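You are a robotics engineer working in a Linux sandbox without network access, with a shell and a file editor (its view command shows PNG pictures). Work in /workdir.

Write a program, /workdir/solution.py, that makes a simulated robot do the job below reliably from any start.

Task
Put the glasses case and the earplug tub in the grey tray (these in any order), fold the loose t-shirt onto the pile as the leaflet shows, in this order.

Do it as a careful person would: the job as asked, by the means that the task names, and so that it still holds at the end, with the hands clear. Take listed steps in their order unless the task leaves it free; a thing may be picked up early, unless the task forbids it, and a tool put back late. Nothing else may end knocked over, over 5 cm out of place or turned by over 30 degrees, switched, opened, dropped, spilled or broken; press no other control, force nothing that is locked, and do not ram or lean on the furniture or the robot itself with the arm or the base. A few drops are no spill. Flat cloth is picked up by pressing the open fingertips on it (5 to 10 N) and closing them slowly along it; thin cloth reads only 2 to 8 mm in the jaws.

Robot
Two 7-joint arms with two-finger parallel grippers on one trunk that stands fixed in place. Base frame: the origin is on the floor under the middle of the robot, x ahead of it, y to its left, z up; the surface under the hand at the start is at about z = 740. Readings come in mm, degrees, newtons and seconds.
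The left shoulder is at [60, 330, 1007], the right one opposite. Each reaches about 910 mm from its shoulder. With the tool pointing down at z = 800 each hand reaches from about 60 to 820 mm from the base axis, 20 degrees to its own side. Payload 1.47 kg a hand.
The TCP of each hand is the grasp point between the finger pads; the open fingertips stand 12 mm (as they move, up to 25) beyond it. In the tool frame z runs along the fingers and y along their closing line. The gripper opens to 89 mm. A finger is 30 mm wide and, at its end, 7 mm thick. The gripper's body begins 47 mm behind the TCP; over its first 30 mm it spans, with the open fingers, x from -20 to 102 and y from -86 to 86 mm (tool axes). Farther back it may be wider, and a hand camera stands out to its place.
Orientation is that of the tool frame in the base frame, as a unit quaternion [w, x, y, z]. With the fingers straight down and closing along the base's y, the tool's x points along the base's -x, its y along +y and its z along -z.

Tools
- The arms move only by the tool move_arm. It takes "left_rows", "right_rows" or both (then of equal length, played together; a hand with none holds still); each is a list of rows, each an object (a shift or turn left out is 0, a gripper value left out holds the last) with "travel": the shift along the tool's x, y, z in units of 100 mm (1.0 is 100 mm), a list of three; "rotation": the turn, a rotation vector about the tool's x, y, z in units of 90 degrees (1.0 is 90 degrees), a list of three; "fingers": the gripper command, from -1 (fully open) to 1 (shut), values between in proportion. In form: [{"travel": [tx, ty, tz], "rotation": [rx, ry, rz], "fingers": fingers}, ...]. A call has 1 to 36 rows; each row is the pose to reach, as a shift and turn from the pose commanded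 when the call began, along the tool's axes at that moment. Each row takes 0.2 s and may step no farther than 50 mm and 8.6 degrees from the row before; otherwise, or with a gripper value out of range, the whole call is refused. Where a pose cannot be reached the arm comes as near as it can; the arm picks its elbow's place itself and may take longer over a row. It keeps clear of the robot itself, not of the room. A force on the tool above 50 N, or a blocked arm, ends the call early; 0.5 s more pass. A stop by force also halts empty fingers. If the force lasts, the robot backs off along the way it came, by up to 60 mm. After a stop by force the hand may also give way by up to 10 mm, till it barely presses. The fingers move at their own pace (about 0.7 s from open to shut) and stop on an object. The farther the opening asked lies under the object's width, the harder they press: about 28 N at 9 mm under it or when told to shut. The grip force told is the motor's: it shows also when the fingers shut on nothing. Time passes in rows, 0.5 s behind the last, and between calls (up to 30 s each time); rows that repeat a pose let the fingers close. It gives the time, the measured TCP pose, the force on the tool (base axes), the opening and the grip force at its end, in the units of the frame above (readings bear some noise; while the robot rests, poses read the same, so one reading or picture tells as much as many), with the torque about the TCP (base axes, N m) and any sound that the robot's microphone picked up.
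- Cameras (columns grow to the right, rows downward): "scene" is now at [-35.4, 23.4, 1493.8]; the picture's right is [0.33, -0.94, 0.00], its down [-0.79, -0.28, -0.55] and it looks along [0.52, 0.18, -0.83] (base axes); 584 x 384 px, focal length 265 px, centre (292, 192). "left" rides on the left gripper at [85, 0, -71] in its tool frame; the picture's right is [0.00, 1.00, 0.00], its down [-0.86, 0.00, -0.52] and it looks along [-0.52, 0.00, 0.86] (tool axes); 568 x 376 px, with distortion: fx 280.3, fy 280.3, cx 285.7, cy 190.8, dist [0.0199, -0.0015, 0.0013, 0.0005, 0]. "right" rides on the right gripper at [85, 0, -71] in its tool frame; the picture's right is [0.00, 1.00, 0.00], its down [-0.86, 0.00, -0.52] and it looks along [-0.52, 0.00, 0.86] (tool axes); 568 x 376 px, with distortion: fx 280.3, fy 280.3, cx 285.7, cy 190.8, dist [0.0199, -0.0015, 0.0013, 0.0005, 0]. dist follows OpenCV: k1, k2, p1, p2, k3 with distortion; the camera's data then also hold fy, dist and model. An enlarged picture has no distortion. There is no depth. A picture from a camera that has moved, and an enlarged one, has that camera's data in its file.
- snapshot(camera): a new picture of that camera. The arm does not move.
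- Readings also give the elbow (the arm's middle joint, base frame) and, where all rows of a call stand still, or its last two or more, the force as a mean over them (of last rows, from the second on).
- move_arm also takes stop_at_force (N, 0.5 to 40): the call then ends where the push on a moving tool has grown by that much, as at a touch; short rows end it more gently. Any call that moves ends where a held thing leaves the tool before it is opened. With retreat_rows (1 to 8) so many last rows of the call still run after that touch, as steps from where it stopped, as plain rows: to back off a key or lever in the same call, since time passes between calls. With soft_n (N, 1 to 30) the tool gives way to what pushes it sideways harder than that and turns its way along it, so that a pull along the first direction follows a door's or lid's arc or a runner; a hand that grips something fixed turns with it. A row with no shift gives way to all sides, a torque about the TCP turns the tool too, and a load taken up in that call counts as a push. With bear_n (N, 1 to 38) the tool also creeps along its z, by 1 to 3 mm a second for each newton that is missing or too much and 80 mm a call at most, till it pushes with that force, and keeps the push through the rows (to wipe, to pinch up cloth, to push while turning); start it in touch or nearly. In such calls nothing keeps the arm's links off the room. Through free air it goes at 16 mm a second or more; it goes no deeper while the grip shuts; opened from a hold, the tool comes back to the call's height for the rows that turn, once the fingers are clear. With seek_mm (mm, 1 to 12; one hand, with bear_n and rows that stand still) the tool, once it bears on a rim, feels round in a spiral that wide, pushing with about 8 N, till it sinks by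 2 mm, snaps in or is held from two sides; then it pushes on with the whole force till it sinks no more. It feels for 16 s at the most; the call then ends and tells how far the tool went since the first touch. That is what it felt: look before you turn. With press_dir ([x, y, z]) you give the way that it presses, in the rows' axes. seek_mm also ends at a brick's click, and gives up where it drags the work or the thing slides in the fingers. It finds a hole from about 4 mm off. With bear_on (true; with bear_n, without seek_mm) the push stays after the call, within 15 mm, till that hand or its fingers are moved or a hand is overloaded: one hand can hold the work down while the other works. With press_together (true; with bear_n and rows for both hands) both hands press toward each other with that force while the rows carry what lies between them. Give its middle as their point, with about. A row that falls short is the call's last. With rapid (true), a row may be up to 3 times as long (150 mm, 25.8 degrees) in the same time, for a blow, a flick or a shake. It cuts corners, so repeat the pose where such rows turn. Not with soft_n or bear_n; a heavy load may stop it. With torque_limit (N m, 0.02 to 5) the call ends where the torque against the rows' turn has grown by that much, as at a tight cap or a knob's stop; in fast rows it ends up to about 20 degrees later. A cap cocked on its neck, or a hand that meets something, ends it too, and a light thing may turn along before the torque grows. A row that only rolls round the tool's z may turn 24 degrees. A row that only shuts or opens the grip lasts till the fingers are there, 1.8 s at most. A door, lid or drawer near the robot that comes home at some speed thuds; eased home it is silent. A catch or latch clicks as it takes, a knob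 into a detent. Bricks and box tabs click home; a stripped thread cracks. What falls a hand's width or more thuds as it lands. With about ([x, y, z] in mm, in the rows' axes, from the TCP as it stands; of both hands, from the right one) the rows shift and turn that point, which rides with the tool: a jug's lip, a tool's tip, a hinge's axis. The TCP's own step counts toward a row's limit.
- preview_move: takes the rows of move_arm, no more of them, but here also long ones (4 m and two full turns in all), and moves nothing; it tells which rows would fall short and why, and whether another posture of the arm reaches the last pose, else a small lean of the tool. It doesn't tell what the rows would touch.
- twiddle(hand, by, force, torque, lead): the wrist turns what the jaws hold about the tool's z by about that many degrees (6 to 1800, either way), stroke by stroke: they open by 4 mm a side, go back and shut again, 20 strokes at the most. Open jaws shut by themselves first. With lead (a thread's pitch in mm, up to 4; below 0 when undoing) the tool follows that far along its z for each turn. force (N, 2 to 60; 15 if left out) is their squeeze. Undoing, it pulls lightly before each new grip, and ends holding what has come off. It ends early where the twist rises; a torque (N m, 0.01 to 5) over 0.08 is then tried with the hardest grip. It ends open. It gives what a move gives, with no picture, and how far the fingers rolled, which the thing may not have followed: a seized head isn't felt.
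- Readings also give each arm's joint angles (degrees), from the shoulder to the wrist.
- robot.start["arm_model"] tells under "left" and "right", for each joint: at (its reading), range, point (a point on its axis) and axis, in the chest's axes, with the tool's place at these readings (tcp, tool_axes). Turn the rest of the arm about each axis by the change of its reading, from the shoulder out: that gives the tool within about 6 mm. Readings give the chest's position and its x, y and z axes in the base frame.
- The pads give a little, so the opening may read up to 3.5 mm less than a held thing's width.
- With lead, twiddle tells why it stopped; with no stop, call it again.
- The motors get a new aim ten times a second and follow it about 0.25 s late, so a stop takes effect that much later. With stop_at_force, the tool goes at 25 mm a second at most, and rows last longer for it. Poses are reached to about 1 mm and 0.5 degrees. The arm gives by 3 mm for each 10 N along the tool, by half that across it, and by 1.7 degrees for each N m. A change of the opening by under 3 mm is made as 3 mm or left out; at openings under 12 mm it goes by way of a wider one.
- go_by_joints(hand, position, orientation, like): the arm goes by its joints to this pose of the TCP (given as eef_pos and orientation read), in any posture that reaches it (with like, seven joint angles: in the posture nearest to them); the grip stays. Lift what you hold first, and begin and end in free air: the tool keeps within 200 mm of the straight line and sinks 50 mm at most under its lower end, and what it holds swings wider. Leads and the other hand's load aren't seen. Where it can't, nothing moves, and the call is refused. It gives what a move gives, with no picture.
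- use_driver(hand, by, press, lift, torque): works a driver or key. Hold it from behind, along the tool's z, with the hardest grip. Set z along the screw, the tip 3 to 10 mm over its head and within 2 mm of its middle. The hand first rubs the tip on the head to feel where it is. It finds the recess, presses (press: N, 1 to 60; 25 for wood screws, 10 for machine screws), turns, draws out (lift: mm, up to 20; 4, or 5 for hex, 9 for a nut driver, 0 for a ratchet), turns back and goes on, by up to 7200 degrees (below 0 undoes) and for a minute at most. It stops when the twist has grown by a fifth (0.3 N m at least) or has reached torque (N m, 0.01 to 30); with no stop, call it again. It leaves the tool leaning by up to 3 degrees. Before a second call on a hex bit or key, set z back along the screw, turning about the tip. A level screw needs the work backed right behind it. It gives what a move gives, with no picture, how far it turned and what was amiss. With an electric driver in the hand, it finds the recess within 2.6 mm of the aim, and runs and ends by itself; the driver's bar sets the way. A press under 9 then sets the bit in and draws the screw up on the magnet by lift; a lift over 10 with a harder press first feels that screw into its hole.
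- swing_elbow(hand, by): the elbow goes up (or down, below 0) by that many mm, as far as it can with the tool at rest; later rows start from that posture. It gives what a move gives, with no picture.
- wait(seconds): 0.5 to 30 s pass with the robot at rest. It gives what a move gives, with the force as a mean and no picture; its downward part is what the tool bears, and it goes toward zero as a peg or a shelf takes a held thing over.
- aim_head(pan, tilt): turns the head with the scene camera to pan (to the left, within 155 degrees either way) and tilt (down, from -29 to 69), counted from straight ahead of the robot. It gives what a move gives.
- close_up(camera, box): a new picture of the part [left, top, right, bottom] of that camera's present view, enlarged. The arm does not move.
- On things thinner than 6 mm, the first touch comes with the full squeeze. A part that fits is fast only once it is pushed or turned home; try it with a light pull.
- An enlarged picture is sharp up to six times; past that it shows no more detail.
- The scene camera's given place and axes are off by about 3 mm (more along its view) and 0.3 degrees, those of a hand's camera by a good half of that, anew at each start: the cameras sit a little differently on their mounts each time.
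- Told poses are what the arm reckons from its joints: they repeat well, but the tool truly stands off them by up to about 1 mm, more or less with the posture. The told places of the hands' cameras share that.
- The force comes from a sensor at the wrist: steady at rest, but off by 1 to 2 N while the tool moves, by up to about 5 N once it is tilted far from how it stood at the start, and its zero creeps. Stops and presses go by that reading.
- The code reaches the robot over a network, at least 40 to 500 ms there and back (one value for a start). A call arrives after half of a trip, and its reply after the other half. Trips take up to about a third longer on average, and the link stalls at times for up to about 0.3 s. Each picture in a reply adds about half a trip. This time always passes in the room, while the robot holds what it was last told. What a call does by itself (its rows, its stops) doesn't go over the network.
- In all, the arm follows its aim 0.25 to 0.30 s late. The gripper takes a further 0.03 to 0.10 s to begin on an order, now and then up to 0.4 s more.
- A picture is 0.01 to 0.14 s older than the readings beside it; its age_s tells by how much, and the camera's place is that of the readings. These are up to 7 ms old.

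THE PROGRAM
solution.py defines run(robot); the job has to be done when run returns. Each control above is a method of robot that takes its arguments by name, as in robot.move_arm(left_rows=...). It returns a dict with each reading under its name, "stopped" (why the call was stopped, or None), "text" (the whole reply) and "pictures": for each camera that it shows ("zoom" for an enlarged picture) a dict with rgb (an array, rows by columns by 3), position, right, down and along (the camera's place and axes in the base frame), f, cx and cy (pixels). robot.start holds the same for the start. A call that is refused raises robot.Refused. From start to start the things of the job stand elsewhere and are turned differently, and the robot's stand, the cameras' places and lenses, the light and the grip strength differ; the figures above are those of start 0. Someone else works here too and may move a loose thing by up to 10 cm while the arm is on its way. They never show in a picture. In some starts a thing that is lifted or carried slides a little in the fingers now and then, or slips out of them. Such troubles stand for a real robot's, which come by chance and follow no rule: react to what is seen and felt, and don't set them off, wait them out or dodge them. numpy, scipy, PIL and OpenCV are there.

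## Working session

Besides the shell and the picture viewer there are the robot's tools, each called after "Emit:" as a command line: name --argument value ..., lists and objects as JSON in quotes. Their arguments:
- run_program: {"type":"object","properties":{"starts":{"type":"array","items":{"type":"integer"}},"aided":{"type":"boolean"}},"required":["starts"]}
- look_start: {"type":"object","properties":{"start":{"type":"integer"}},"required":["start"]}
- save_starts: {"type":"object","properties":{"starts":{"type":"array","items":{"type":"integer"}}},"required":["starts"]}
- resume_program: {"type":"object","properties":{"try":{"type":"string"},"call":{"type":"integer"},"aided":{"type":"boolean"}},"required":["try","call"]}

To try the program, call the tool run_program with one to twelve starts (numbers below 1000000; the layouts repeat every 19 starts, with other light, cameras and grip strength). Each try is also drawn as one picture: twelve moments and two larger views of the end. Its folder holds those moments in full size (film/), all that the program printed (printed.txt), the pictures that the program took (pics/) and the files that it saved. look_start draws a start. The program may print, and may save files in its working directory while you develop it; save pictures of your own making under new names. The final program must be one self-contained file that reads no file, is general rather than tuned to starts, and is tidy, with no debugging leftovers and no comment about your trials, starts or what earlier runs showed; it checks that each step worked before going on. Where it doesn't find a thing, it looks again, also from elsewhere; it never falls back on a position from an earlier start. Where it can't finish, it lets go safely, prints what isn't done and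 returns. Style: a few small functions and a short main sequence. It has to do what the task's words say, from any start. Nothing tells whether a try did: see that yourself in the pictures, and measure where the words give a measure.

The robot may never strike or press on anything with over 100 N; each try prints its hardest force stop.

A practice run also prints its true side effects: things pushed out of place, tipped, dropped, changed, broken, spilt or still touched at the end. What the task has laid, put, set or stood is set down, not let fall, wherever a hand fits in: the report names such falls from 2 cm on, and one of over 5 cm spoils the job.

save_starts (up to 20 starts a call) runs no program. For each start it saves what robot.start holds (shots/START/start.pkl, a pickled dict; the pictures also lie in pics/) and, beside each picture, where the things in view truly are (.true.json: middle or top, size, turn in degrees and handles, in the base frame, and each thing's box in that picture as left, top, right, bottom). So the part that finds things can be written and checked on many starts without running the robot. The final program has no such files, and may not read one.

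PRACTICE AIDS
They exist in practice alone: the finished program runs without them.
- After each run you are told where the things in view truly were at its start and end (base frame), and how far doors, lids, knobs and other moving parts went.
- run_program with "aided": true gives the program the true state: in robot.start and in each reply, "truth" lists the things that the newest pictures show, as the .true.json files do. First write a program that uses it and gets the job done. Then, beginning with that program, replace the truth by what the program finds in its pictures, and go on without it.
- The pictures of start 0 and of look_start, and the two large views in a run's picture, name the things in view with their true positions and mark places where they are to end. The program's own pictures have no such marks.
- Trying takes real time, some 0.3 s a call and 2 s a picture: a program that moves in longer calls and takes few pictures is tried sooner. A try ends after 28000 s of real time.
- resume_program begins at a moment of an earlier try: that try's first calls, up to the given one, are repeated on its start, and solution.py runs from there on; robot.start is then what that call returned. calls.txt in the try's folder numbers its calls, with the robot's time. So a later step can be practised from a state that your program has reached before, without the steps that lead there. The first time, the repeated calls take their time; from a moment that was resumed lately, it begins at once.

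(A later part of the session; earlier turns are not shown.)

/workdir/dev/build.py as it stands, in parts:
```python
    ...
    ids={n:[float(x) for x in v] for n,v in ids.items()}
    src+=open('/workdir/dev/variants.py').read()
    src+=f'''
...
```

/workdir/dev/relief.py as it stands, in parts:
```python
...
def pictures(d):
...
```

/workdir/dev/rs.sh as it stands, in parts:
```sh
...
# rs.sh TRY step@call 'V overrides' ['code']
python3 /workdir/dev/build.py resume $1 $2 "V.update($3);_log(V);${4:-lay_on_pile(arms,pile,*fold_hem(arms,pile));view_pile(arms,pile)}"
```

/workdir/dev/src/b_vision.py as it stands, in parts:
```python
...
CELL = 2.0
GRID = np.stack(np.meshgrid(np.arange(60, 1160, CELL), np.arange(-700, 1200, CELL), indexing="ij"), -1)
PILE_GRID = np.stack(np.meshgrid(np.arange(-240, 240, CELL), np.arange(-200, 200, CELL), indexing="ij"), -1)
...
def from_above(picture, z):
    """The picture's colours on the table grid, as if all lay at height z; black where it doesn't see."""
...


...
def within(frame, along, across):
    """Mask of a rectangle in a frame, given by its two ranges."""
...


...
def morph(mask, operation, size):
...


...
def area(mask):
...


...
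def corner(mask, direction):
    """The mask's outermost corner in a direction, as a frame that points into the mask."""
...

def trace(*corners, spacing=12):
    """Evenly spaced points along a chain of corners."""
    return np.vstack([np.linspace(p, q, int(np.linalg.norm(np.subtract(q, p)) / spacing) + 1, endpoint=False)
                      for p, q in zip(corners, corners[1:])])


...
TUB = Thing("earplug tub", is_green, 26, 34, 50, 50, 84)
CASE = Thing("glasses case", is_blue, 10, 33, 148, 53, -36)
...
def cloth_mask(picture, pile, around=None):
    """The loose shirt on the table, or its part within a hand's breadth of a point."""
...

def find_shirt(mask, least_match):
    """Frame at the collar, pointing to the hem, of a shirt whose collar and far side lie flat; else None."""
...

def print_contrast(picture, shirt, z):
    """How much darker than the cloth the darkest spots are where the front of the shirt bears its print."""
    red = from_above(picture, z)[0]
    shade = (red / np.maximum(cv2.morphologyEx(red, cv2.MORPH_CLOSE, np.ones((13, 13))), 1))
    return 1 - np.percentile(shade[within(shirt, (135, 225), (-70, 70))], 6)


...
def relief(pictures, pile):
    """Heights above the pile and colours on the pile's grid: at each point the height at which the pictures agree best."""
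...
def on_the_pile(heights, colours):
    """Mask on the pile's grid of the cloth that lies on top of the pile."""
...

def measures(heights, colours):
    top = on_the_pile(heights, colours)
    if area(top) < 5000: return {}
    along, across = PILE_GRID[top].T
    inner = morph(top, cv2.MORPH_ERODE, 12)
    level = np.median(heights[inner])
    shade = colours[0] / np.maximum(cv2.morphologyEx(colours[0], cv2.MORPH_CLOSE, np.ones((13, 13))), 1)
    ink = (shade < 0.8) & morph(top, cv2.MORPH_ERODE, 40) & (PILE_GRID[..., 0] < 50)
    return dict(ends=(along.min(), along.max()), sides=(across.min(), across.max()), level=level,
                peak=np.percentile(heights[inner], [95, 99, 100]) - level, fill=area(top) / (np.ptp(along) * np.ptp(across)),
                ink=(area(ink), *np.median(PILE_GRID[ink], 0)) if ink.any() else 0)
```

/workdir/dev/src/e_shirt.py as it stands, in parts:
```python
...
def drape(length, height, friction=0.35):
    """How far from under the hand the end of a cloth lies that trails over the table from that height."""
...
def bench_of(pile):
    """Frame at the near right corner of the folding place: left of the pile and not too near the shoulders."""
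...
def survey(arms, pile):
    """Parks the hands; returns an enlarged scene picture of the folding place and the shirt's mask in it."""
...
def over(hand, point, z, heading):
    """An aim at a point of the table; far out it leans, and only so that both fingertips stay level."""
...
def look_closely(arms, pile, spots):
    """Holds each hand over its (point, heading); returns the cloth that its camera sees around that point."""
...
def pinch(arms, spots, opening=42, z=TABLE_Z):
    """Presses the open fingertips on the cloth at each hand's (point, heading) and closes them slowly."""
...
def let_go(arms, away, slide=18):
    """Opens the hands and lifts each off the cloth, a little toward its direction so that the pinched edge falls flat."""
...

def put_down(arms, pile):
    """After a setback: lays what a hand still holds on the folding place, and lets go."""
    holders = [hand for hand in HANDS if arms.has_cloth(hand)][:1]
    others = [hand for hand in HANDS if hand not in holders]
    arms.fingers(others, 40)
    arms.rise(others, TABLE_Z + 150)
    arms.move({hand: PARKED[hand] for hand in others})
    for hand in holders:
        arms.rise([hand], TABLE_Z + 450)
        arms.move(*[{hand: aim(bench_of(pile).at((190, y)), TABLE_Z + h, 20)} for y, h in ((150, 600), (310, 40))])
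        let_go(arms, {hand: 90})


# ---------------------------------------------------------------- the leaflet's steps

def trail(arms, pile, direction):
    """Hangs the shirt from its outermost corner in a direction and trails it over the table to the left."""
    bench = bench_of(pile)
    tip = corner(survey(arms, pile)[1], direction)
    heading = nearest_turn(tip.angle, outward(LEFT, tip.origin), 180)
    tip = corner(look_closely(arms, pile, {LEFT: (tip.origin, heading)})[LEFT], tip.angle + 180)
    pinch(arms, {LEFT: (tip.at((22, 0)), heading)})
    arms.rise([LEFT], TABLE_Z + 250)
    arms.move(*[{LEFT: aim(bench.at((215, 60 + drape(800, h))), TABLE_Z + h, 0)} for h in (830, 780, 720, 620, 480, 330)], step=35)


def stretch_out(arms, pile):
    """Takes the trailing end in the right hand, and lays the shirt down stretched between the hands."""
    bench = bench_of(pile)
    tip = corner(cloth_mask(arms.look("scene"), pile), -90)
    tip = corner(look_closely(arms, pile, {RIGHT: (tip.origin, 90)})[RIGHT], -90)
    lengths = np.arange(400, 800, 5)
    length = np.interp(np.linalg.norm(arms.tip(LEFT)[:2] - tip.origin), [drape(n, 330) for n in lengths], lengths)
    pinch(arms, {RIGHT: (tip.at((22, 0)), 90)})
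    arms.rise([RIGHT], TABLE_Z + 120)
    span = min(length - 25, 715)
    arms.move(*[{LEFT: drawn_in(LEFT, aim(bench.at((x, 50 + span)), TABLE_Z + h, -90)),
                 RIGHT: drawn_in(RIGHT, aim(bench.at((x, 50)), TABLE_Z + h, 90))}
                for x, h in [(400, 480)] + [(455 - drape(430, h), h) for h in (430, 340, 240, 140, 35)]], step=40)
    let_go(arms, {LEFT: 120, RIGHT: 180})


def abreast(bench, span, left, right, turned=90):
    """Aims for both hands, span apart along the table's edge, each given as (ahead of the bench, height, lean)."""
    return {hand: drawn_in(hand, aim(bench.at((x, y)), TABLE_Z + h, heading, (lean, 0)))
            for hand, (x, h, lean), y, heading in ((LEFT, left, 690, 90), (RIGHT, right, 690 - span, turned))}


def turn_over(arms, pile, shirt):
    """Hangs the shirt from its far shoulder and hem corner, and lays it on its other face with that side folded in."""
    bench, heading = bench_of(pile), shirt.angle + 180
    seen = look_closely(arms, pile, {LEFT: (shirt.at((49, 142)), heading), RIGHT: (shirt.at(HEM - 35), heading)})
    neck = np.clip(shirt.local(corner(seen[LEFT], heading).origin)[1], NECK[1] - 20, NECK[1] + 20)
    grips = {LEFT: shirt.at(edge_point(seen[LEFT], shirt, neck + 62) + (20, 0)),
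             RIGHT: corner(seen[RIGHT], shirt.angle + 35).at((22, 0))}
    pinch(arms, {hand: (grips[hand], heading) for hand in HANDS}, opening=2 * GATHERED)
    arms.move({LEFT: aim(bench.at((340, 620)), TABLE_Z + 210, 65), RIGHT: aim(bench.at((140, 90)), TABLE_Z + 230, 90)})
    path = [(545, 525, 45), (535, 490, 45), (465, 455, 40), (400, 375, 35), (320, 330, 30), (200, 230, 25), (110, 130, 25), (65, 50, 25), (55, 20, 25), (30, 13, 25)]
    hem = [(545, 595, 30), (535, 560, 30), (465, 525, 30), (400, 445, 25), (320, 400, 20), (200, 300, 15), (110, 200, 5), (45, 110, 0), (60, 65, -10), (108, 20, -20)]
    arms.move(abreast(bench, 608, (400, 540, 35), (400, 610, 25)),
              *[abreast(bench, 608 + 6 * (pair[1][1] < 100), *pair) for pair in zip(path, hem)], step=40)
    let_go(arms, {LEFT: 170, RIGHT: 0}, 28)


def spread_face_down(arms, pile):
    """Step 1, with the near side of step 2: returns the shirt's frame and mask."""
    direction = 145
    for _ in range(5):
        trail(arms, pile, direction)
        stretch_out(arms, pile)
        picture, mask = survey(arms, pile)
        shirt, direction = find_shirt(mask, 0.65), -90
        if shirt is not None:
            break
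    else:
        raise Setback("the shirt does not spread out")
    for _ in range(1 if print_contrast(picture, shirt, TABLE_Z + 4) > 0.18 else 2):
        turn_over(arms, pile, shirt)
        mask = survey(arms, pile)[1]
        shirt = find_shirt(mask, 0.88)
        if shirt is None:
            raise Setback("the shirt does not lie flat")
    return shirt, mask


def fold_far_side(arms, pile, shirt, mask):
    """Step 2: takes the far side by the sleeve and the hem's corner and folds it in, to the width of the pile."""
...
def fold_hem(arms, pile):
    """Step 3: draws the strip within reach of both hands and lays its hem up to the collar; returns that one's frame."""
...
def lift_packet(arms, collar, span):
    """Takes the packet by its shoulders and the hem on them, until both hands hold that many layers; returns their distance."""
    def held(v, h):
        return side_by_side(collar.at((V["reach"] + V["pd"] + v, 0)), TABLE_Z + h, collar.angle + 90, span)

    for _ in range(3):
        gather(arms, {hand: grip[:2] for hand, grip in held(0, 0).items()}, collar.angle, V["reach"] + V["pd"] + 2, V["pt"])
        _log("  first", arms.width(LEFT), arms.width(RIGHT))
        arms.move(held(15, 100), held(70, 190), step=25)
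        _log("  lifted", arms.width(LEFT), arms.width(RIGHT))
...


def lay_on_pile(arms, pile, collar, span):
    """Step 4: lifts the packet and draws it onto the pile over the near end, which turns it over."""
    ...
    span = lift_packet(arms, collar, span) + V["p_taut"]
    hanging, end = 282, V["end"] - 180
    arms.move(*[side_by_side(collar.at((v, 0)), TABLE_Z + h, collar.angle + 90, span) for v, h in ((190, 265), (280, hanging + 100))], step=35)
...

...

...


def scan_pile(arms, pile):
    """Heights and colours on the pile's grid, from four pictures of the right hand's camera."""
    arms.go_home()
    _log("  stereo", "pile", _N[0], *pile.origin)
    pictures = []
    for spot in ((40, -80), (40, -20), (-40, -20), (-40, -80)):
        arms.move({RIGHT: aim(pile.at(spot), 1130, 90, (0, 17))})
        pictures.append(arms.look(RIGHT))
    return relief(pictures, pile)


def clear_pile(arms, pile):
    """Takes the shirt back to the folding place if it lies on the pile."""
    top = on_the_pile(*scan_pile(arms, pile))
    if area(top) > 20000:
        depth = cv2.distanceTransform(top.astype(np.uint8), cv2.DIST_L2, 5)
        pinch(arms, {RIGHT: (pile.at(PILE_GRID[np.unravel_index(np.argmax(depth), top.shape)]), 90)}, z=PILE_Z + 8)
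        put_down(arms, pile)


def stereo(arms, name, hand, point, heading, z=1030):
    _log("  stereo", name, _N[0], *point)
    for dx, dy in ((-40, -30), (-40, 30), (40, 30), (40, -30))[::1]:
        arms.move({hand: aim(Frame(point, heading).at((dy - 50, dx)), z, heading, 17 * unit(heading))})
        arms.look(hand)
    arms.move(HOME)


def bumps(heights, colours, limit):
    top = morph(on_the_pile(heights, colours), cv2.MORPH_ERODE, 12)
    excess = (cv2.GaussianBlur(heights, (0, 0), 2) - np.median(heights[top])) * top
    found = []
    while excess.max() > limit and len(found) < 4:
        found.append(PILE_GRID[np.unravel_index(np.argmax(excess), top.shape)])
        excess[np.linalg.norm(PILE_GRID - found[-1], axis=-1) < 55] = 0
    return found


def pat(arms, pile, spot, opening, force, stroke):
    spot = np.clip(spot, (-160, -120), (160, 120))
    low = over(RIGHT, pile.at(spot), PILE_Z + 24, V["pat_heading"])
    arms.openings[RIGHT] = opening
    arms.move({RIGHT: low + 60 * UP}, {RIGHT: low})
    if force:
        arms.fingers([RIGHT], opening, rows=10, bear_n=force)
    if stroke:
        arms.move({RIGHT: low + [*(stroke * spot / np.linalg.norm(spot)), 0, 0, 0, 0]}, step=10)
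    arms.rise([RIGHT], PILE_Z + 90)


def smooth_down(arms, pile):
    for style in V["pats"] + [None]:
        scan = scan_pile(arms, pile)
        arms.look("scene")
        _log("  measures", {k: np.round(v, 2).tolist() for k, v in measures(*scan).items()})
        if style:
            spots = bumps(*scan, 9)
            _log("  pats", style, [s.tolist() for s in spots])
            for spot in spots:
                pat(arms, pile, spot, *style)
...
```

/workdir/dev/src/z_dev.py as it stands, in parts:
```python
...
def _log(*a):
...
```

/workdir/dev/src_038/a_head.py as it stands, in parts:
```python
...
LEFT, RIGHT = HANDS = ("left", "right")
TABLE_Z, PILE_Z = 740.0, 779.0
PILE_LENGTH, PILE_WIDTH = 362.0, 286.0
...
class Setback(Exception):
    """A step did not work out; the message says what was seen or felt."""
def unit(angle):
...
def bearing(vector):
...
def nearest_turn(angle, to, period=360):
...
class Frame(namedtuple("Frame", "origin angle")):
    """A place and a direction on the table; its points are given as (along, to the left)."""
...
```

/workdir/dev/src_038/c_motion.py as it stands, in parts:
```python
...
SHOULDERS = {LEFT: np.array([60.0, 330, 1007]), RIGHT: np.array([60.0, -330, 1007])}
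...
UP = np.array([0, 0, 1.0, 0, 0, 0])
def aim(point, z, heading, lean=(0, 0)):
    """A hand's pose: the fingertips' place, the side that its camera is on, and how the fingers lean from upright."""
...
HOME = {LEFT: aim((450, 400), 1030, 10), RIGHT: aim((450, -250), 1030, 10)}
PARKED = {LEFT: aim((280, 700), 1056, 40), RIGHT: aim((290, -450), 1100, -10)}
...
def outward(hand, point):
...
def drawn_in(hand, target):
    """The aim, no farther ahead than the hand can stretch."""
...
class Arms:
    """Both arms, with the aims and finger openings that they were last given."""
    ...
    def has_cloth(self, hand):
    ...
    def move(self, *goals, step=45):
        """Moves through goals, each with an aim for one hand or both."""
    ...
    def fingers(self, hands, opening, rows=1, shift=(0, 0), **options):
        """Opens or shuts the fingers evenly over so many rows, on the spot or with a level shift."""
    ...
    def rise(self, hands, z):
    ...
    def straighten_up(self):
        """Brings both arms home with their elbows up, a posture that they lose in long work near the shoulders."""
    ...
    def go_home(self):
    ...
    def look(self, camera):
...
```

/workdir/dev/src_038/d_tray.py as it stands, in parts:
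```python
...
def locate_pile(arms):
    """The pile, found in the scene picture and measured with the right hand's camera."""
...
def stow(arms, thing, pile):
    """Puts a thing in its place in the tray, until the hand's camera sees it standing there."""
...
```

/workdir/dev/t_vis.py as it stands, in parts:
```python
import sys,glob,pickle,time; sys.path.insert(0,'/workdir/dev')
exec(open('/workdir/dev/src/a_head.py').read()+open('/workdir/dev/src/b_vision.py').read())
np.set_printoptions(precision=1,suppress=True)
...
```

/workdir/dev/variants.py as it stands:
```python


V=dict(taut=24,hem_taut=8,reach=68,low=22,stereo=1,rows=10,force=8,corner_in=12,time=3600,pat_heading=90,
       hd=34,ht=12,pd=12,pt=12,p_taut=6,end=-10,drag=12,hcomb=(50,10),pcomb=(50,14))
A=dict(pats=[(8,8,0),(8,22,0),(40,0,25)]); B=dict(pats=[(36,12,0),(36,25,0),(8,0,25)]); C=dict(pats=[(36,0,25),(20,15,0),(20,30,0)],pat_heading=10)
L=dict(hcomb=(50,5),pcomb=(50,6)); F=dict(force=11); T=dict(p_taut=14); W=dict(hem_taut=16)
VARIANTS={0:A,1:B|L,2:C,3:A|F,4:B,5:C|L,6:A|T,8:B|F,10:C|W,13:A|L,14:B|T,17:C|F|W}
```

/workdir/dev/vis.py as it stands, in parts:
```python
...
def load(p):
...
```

View /tmp/a.png

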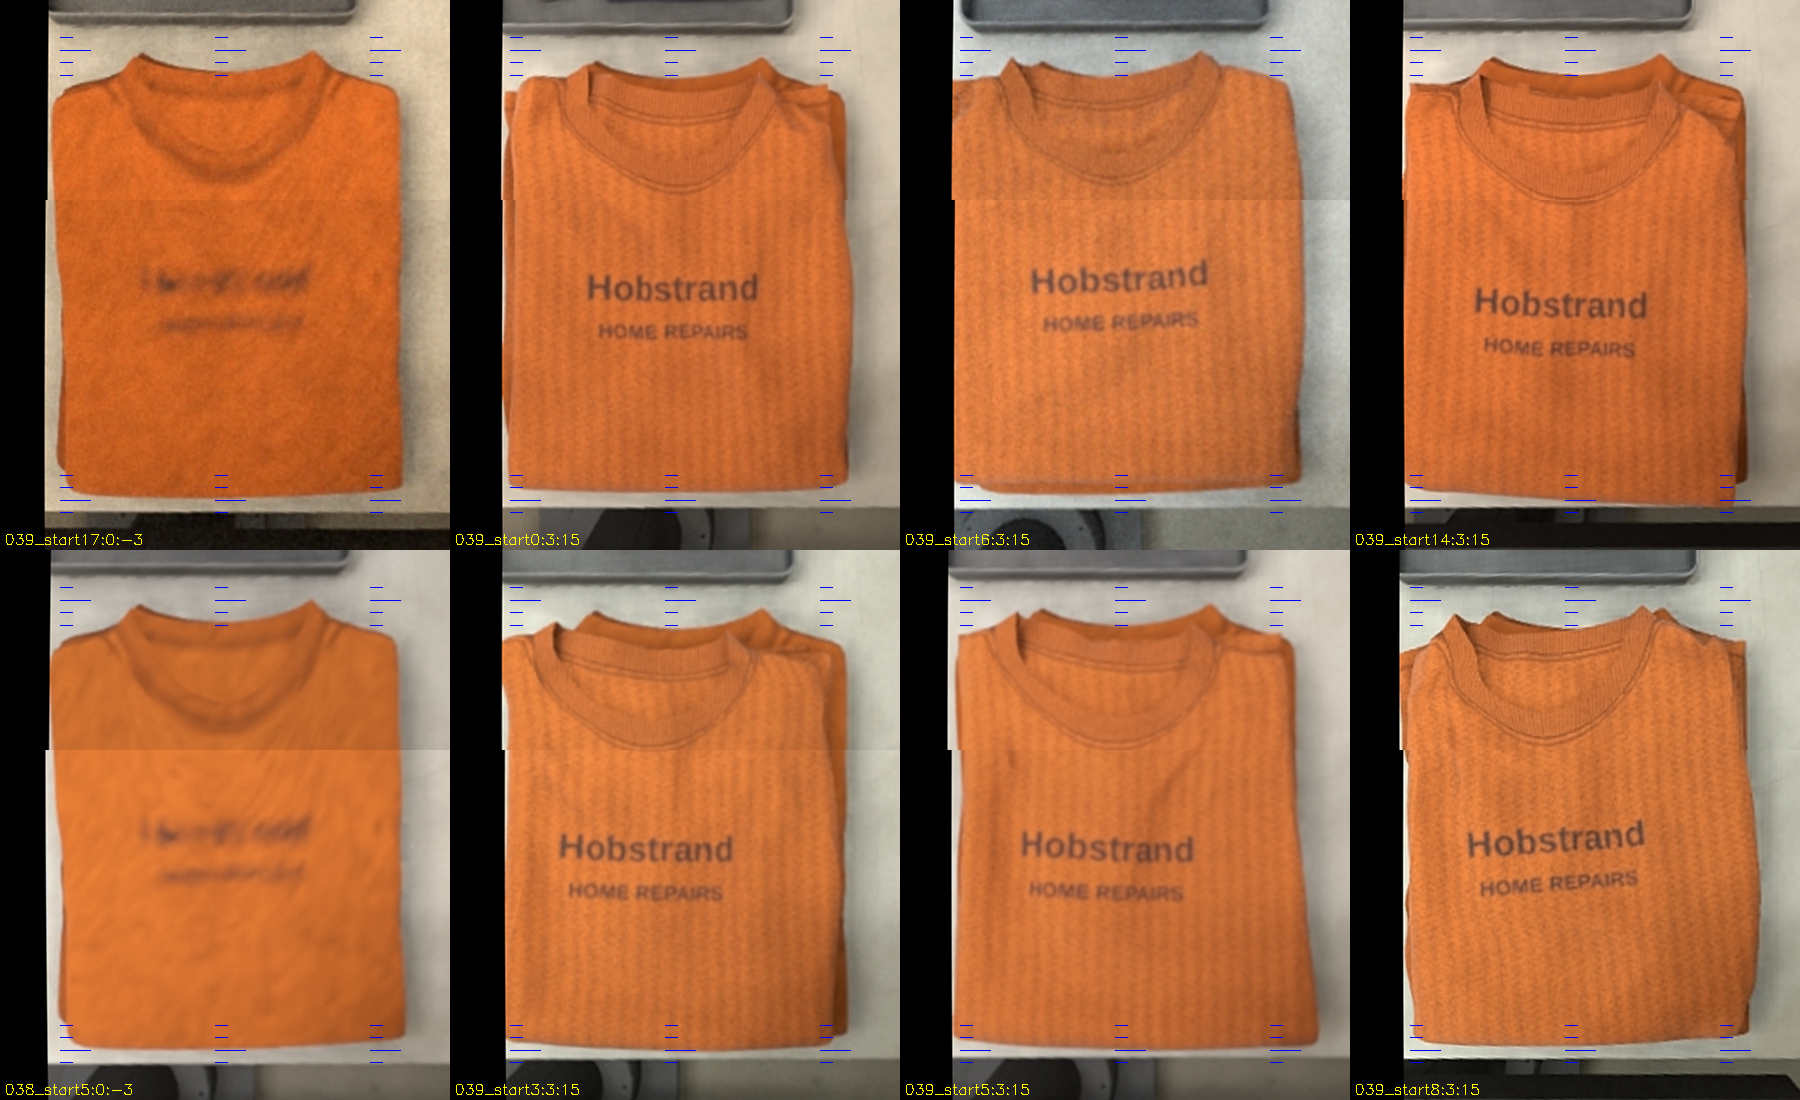

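```bash
cd /workdir; cp -r dev/src dev/src_039; python3 - <<'EOF'
def rep(a,b):
    global s
    assert a in s, a
    s=s.replace(a,b)
p='/workdir/dev/src/b_vision.py'; s=open(p).read()
s=s[:s.index('def measures(')]+'''def bumps(heights, colours, limit):
    """Up to four places where the shirt on the pile stands up from its usual height by more than the limit."""
    top = morph(on_the_pile(heights, colours), cv2.MORPH_ERODE, 12)
    excess = (cv2.GaussianBlur(heights, (0, 0), 2) - np.median(heights[top])) * top if top.any() else 0 * heights
    found = []
    while excess.max() > limit and len(found) < 4:
        found.append(PILE_GRID[np.unravel_index(np.argmax(excess), top.shape)])
        excess[np.linalg.norm(PILE_GRID - found[-1], axis=-1) < 55] = 0
    return found


def flaws(heights, colours):
    """What is amiss with the shirt on the pile, by the leaflet's measures."""
    top = on_the_pile(heights, colours)
    ink = (shade(colours[0]) < 0.8) & morph(top, cv2.MORPH_ERODE, 40) & (PILE_GRID[..., 0] < 50)
    if area(ink) < 1200:
        return ["its front is not on top"]
    edges = np.array([PILE_GRID[top].min(0) - 3, PILE_GRID[top].max(0) + 3])
    size = np.array([PILE_LENGTH, PILE_WIDTH])
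    margins = [np.argmax(view[view.any(1)], axis=1) * CELL for view in (top, top[:, ::-1], top.T)]
    printed = np.median(PILE_GRID[ink], 0)
    neck = np.all(np.abs(PILE_GRID - printed - (135, 0)) < (15, 35), axis=-1)
    _log("  numbers", edges.T.ravel(), edges[1] - edges[0], [np.median(m) - m.min() for m in margins], printed, area(ink), "neck", np.median(heights[neck]), np.median(heights[top]))
    tests = {"its edges are not on the pile's": np.abs(edges - [-size / 2, size / 2]).max() > 25,
             "it is not the pile's size": np.abs(edges[1] - edges[0] - size).max() > 25,
             "something sticks out": max(np.median(margin) - margin.min() for margin in margins) > 17,
             "something stands up": len(bumps(heights, colours, 17)) > 0,
             "its collar is off the middle": abs(printed[1] - edges[:, 1].mean()) > 25,
             "its collar does not lie flat": np.median(heights[neck]) > np.median(heights[top]) + 2}
    return [flaw for flaw, found in tests.items() if found]
'''
rep('''def print_contrast(picture, shirt, z):
    """How much darker than the cloth the darkest spots are where the front of the shirt bears its print."""
    red = from_above(picture, z)[0]
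    shade = (red / np.maximum(cv2.morphologyEx(red, cv2.MORPH_CLOSE, np.ones((13, 13))), 1))
    return 1 - np.percentile(shade[within(shirt, (135, 225), (-70, 70))], 6)
''','''def shade(light):
    """How bright each point is beside the cloth around it; the lettering is darker."""
    return light / np.maximum(cv2.morphologyEx(light, cv2.MORPH_CLOSE, np.ones((13, 13))), 1)


def is_face_up(picture, shirt):
    """Whether the print shows that the shirt bears on its chest."""
    chest = shade(from_above(picture, TABLE_Z + 4)[0])[within(shirt, (135, 225), (-70, 70))]
    return np.percentile(chest, 6) < 0.82
''')
rep('''def trace(''','''def far_corner(mask):
    """The corner on the mask's far side that stands out most from its middle."""
    rays = GRID[mask] - GRID[mask].mean(0)
    rays = rays[rays[:, 0] > 0.3 * rays[:, 0].max()]
    return corner(mask, bearing(rays[np.argmax(np.linalg.norm(rays, axis=1))]))


def trace(''')
open(p,'w').write(s)

p='/workdir/dev/src/e_shirt.py'; s=open(p).read()
a=s.index('def put_down'); b=s.index('def abreast')
s=s[:a]+'''def put_down(arms, pile):
    """After a setback: lays what a hand still holds on the folding place, and leaves both hands open."""
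    holders = [hand for hand in HANDS if arms.has_cloth(hand)][:1]
    others = [hand for hand in HANDS if hand not in holders]
    try:
        arms.fingers(others, 40)
        arms.rise(others, TABLE_Z + 150)
        arms.move({hand: PARKED[hand] for hand in others})
        for hand in holders:
            arms.rise([hand], TABLE_Z + 450)
            arms.move(*[{hand: aim(bench_of(pile).at((190, y)), TABLE_Z + h, 20)} for y, h in ((150, 600), (310, 40))])
            let_go(arms, {hand: 90})
    except Setback:
        arms.fingers(HANDS, 40)


# ---------------------------------------------------------------- the leaflet's steps

def trail(arms, pile, tip):
    """Hangs the shirt from a corner and trails it over the table to the left; returns its other end and its length."""
    heading = nearest_turn(tip.angle, outward(LEFT, tip.origin), 180)
    tip = corner(look_closely(arms, pile, {LEFT: (tip.origin, heading)})[LEFT], tip.angle + 180)
    pinch(arms, {LEFT: (tip.at((22, 0)), heading)})
    arms.rise([LEFT], TABLE_Z + 250)
    length, lengths = 750, np.arange(350, 800, 5)
    for _ in range(3):
        heights = (length + 50) * np.array([1.04, 0.975, 0.9, 0.775, 0.6, 0.41])
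        arms.move(*[{LEFT: aim(bench_of(pile).at((215, 60 + drape(length + 50, h))), TABLE_Z + h, 0)} for h in heights], step=35)
        end = corner(cloth_mask(arms.look("scene"), pile), -90).origin
        length = np.interp(np.linalg.norm(arms.tip(LEFT)[:2] - end), [drape(n, heights[-1]) for n in lengths], lengths)
        _log("  length", round(length), end)
        if np.linalg.norm(end - SHOULDERS[RIGHT][:2]) < 775:
            return end, length
    raise Setback("the trailing end of the shirt is out of reach")


def stretch_out(arms, pile, end, length):
    """Takes the trailing end in the right hand, and lays the shirt down stretched between the hands."""
    tip = corner(look_closely(arms, pile, {RIGHT: (end, 90)})[RIGHT], -90)
    pinch(arms, {RIGHT: (tip.at((22, 0)), 90)})
    arms.rise([RIGHT], TABLE_Z + 120)
    bench, span = bench_of(pile), min(length - 25, 715)
    path = [(400, 590), (480, 570), (480, 510)] + [(525 - drape(500, h), h) for h in (440, 340, 240, 140, 35)]
    if V["old_path"]: path = [(400, 480)] + [(455 - drape(430, h), h) for h in (430, 340, 240, 140, 35)]
    arms.move(*[{LEFT: drawn_in(LEFT, aim(bench.at((x, 50 + span)), TABLE_Z + h, -90)),
                 RIGHT: drawn_in(RIGHT, aim(bench.at((x, 50)), TABLE_Z + h, 90))} for x, h in path], step=40)
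    let_go(arms, {LEFT: 120, RIGHT: 180})


'''+s[b:]
rep("neck + 62",'neck + V["u"]')
rep("(110, 200, 5), (45, 110, 0), (60, 65, -10), (108, 20, -20)]",'(V["over"] + 65, 200, 5), (V["over"], 110, 0), (V["over"] + V["mid"], 65, -10), (V["back"], 20, -20)]')
a=s.index('    direction = 145'); b=s.index('        turn_over(arms, pile, shirt)')
s=s[:a]+'''    tip = corner(survey(arms, pile)[1], 145)
    for _ in range(8):
        if _tm.time() - _T0 > V["time"] + 1200: raise Setback("dev time")
        stretch_out(arms, pile, *trail(arms, pile, tip))
        picture, mask = survey(arms, pile)
        shirt, tip = find_shirt(mask, 0.65), far_corner(mask)
        if shirt is not None:
            break
    else:
        raise Setback("the shirt does not spread out")
    for _ in range(1 if is_face_up(picture, shirt) else 2):
'''+s[b:]
rep('collar.angle, V["reach"] + V["pd"] + 2, V["pt"])','collar.angle, min(V["reach"] + V["pd"] + 2, 88), V["pt"])')
rep('hanging, end = 282, V["end"] - 180','hanging, end = 282 + (V["reach"] - 68) / 2 - (V["reach"] + V["pd"] - 80), V["end"] - 180')
s=s[:s.index("def scan_pile")]+'''def scan_pile(arms, pile):
    """Heights and colours on the pile's grid, from four pictures of the right hand's camera."""
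    arms.go_home()
    _log("  stereo", "pile", _N[0], *pile.origin)
    arms.openings[RIGHT], pictures = 89, []
    for spot in ((45, -55), (45, -10), (-45, -10), (-45, -55)):
        arms.move({RIGHT: aim(pile.at(spot), 1165, 90, (0, 17))})
        pictures.append(arms.look(RIGHT))
    return relief(pictures, pile)


def clear_pile(arms, pile):
    """Takes the shirt back to the folding place if it lies on the pile."""
    top = on_the_pile(*scan_pile(arms, pile))
    if area(top) > 20000:
        depth = cv2.distanceTransform(top.astype(np.uint8), cv2.DIST_L2, 5)
        pinch(arms, {RIGHT: (pile.at(PILE_GRID[np.unravel_index(np.argmax(depth), top.shape)]), 90)}, z=PILE_Z + 8)
        put_down(arms, pile)


def stereo(arms, name, hand, point, heading, z=1030):
    _log("  stereo", name, _N[0], *point)
    for dx, dy in ((-40, -30), (-40, 30), (40, 30), (40, -30))[::1]:
        arms.move({hand: aim(Frame(point, heading).at((dy - 50, dx)), z, heading, 17 * unit(heading))})
        arms.look(hand)
    arms.look("scene")
    arms.move(HOME)


def pat(arms, pile, spot):
    """Presses the shirt on the pile flat at one place."""
    low = over(RIGHT, pile.at(np.clip(spot, (-160, -120), (160, 120))), PILE_Z + 24, 90)
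    arms.openings[RIGHT] = 36
    arms.move({RIGHT: low + 60 * UP}, {RIGHT: low})
    arms.fingers([RIGHT], 36, rows=10, bear_n=15)
    arms.rise([RIGHT], PILE_Z + 90)


def tuck_in(arms, pile, heights, colours):
    points = PILE_GRID[on_the_pile(heights, colours)]
    for side in (-1, 1):
        out = points[:, 1] * side
        if out.max() > 150:
            x = np.clip(points[out > out.max() - 5, 0].mean(), -150, 130)
            _log("  tuck", side, x, out.max())
            outside, inside = (over(RIGHT, pile.at((x, side * y)), PILE_Z + 5, 90) for y in (out.max() + 30, 150))
            arms.openings[RIGHT] = 40
            arms.move({RIGHT: outside + 70 * UP}, {RIGHT: outside})
            arms.move({RIGHT: inside}, {RIGHT: inside + [0, 6 * side, 10, 0, 0, 0]}, step=8)
            arms.rise([RIGHT], PILE_Z + 90)


def smooth_down(arms, pile):
    """Pats down what stands up on the laid shirt, and checks the result."""
    scan = scan_pile(arms, pile)
    for _ in range(2):
        arms.look("scene"); _log("  flaws", flaws(*scan))
        spots = bumps(*scan, 10)
        tuck_in(arms, pile, *scan)
        for spot in spots:
            pat(arms, pile, spot)
        scan = scan_pile(arms, pile)
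    arms.look("scene"); _log("  flaws", flaws(*scan))


def fold_shirt(arms, pile):
    """Folds the shirt onto the pile, beginning anew after a setback."""
    if V["scramble"]:
        pinch(arms, {LEFT: (GRID[survey(arms, pile)[1]].mean(0) + V["scramble"], 0)})
        put_down(arms, pile)
    for attempt in range(6):
        try:
            if attempt:
                if _tm.time() - _T0 > V["time"]: break
                clear_pile(arms, pile)
            fold_far_side(arms, pile, *spread_face_down(arms, pile))
            lay_on_pile(arms, pile, *fold_hem(arms, pile))
            smooth_down(arms, pile)
            if not attempt and not V["scramble"] and _tm.time() - _T0 < 3000: raise Setback("forced")
            return True
        except (Setback, arms.robot.Refused) as setback:
            print(f"Beginning the shirt anew: {setback}.")
            _log("Setback", setback)
            put_down(arms, pile)
    return False


def run(robot):
    arms = Arms(robot)
    arms.straighten_up()
    pile = locate_pile(arms)
    for thing in (TUB, CASE):
        stow(arms, thing, pile)
    fold_shirt(arms, pile)
    arms.go_home()
'''
open(p,'w').write(s)
p='/workdir/dev/build.py'; s=open(p).read()
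rep('print_contrast','is_face_up')
open(p,'w').write(s)
open('/workdir/dev/variants.py','w').write('''

V=dict(taut=24,hem_taut=8,reach=88,low=22,stereo=1,rows=10,force=8,corner_in=12,time=3800,old_path=0,scramble=0,u=56,over=30,mid=25,back=125,
       hd=34,ht=12,pd=8,pt=12,p_taut=6,end=-10,drag=12,hcomb=(50,10),pcomb=(60,14))
A=dict(over=45,back=140,mid=30); B=dict(over=20,back=135,mid=35); R=dict(reach=96,pd=4); S=dict(reach=80,pd=12)
def X(x,y): return dict(scramble=(x,y))
VARIANTS={0:X(10,20),1:X(-30,-60)|A|R,2:X(20,-40)|B,3:{},4:X(40,50)|B|S,5:X(0,-90)|R,6:X(-20,60)|A,8:X(30,0)|B|R,10:A|S,13:B|R,14:X(0,90)|S,17:A}
''')
EOF
cat > dev/t_flaws.py <<'EOF'
import sys,re,time,glob,pickle; sys.path.insert(0,'/workdir/dev')
import numpy as np, cv2
from vis import load, sheet
from relief import pictures
src=''.join(open(f).read() for f in sorted(glob.glob('/workdir/dev/src/[a-y]_*.py')))+open('/workdir/dev/variants.py').read()
np.set_printoptions(precision=0,suppress=True,legacy='1.25')
G={'_log':lambda *a:print(*a,end=' ')}; exec(src,G); globals().update({k:v for k,v in G.items() if k not in('load','sheet','pictures','__name__')})
for r in sys.argv[1].split(','):
    r,k=r.split(':'); d='/workdir/runs/'+r; log=open(d+'/log.txt').read(); P=pictures(d)
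    o,a=next(v['frames'][0] for v in pickle.load(open(d+'/steps.pkl','rb')).values() if v['frames']); pile=Frame(np.array(o),a)
    at=int(re.findall(r'stereo pile (\d+)',log)[int(k)]); scan=relief([load(p) for c,p in P if c>at][:4],pile)
    print(r,k,end=' '); print(flaws(*scan), round(area(on_the_pile(*scan))))
EOF
python3 dev/t_flaws.py 038_start2:0,037_start1:0,037_start5:0,038_start13:0,038_start5:0,039_start17:0,039_start0:3,039_start1:0,039_start1:3,039_start2:3,039_start3:3,039_start4:3,039_start5:3,039_start6:3,039_start8:3,039_start10:3,039_start13:3,039_start14:3,039_start17:4; python3 dev/build.py dev
```

```text
038_start2 0   numbers [-171.  159. -149.  125.] [330. 274.] [6.0, 4.0, 4.0] [-18.  -6.] 2316.0 neck 20.0 24.0 ["it is not the pile's size", 'something stands up'] 79660
037_start1 0   numbers [-179.  153. -171.  133.] [332. 304.] [14.0, 6.0, 7.0] [-30. -10.] 2304.0 neck 22.0 26.0 ["its edges are not on the pile's", "it is not the pile's size", 'something stands up'] 85584
037_start5 0   numbers [-223.  149. -185.  137.] [372. 322.] [22.0, 10.0, 42.0] [-110.   16.] 3720.0 neck 14.0 18.0 ["its edges are not on the pile's", "it is not the pile's size", 'something sticks out', 'something stands up', 'its collar is off the middle'] 94660
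038_start13 0   numbers [-173.  175. -151.  131.] [348. 282.] [8.0, 8.0, 6.0] [ -2. -58.] 1948.0 neck 24.0 28.0 ['something stands up', 'its collar is off the middle'] 83452
038_start5 0 ['its front is not on top'] 0
039_start17 0 ['its front is not on top'] 7628
039_start0 3   numbers [-175.  167. -145.  139.] [342. 284.] [10.0, 6.0, 6.0] [-18.   2.] 2280.0 neck 4.0 22.0 [] 80644
039_start1 0   numbers [-169.  179. -143.  139.] [348. 282.] [10.0, 6.0, 2.0] [-6. 20.] 2272.0 neck 12.0 24.0 ['something stands up'] 86416
039_start1 3   numbers [-167.  177. -141.  137.] [344. 278.] [8.0, 4.0, 2.0] [-6. 24.] 2232.0 neck 12.0 22.0 ['its collar is off the middle'] 86660
039_start2 3   numbers [-173.  171. -159.  139.] [344. 298.] [22.0, 6.0, 2.0] [-30.  -2.] 2176.0 neck 12.0 22.0 ['something sticks out'] 83964
039_start3 3   numbers [-175.  157. -141.  137.] [332. 278.] [12.0, 6.0, 4.0] [-26.  24.] 2208.0 neck 20.0 24.0 ["it is not the pile's size", 'its collar is off the middle'] 79936
039_start4 3   numbers [-171.  167. -161.  137.] [338. 298.] [20.0, 6.0, 2.0] [-26.   0.] 2364.0 neck 12.0 20.0 ['something sticks out'] 84108
039_start5 3   numbers [-175.  165. -153.  139.] [340. 292.] [18.0, 6.0, 6.0] [-24.  14.] 2088.0 neck 22.0 24.0 ['something sticks out'] 85080
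039_start6 3   numbers [-169.  171. -145.  141.] [340. 286.] [8.0, 6.0, 2.0] [-8.  4.] 2356.0 neck 12.0 22.0 [] 86772
039_start8 3   numbers [-173.  165. -149.  137.] [338. 286.] [12.0, 6.0, 4.0] [-18.  12.] 2360.0 neck 10.0 22.0 [] 82436
039_start10 3   numbers [-181.  163. -173.  145.] [344. 318.] [22.0, 10.0, 6.0] [-36. -12.] 2344.0 neck 12.0 22.0 ["its edges are not on the pile's", "it is not the pile's size", 'something sticks out'] 86084
039_start13 3   numbers [-167.  167. -167.  139.] [334. 306.] [16.0, 6.0, 2.0] [-20.   1.] 2248.0 neck 18.0 20.0 ["it is not the pile's size", 'something stands up'] 88540
039_start14 3   numbers [-183.  161. -139.  139.] [344. 278.] [6.0, 6.0, 10.0] [-30.  10.] 2276.0 neck 12.0 24.0 [] 84048
039_start17 4   numbers [-175.  159. -137.  139.] [334. 276.] [8.0, 4.0, 4.0] [-34.   6.] 3064.0 neck 18.0 26.0 ["it is not the pile's size"] 83124
1086 lines
```

```bash
cd /workdir; ls; wc -l solution.py dev/src/*.py; cat dev/variants.py; ls | tail -5
```

```text
dev
pics
runs
shots
solution.py
start0
  1086 solution.py
    51 dev/src/a_head.py
   293 dev/src/b_vision.py
   186 dev/src/c_motion.py
    93 dev/src/d_tray.py
   375 dev/src/e_shirt.py
    76 dev/src/z_dev.py
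  2160 total


V=dict(taut=24,hem_taut=8,reach=88,low=22,stereo=1,rows=10,force=8,corner_in=12,time=3800,old_path=0,scramble=0,u=56,over=30,mid=25,back=125,
       hd=34,ht=12,pd=8,pt=12,p_taut=6,end=-10,drag=12,hcomb=(50,10),pcomb=(60,14))
A=dict(over=45,back=140,mid=30); B=dict(over=20,back=135,mid=35); R=dict(reach=96,pd=4); S=dict(reach=80,pd=12)
def X(x,y): return dict(scramble=(x,y))
VARIANTS={0:X(10,20),1:X(-30,-60)|A|R,2:X(20,-40)|B,3:{},4:X(40,50)|B|S,5:X(0,-90)|R,6:X(-20,60)|A,8:X(30,0)|B|R,10:A|S,13:B|R,14:X(0,90)|S,17:A}
pics
runs
shots
solution.py
start0
```

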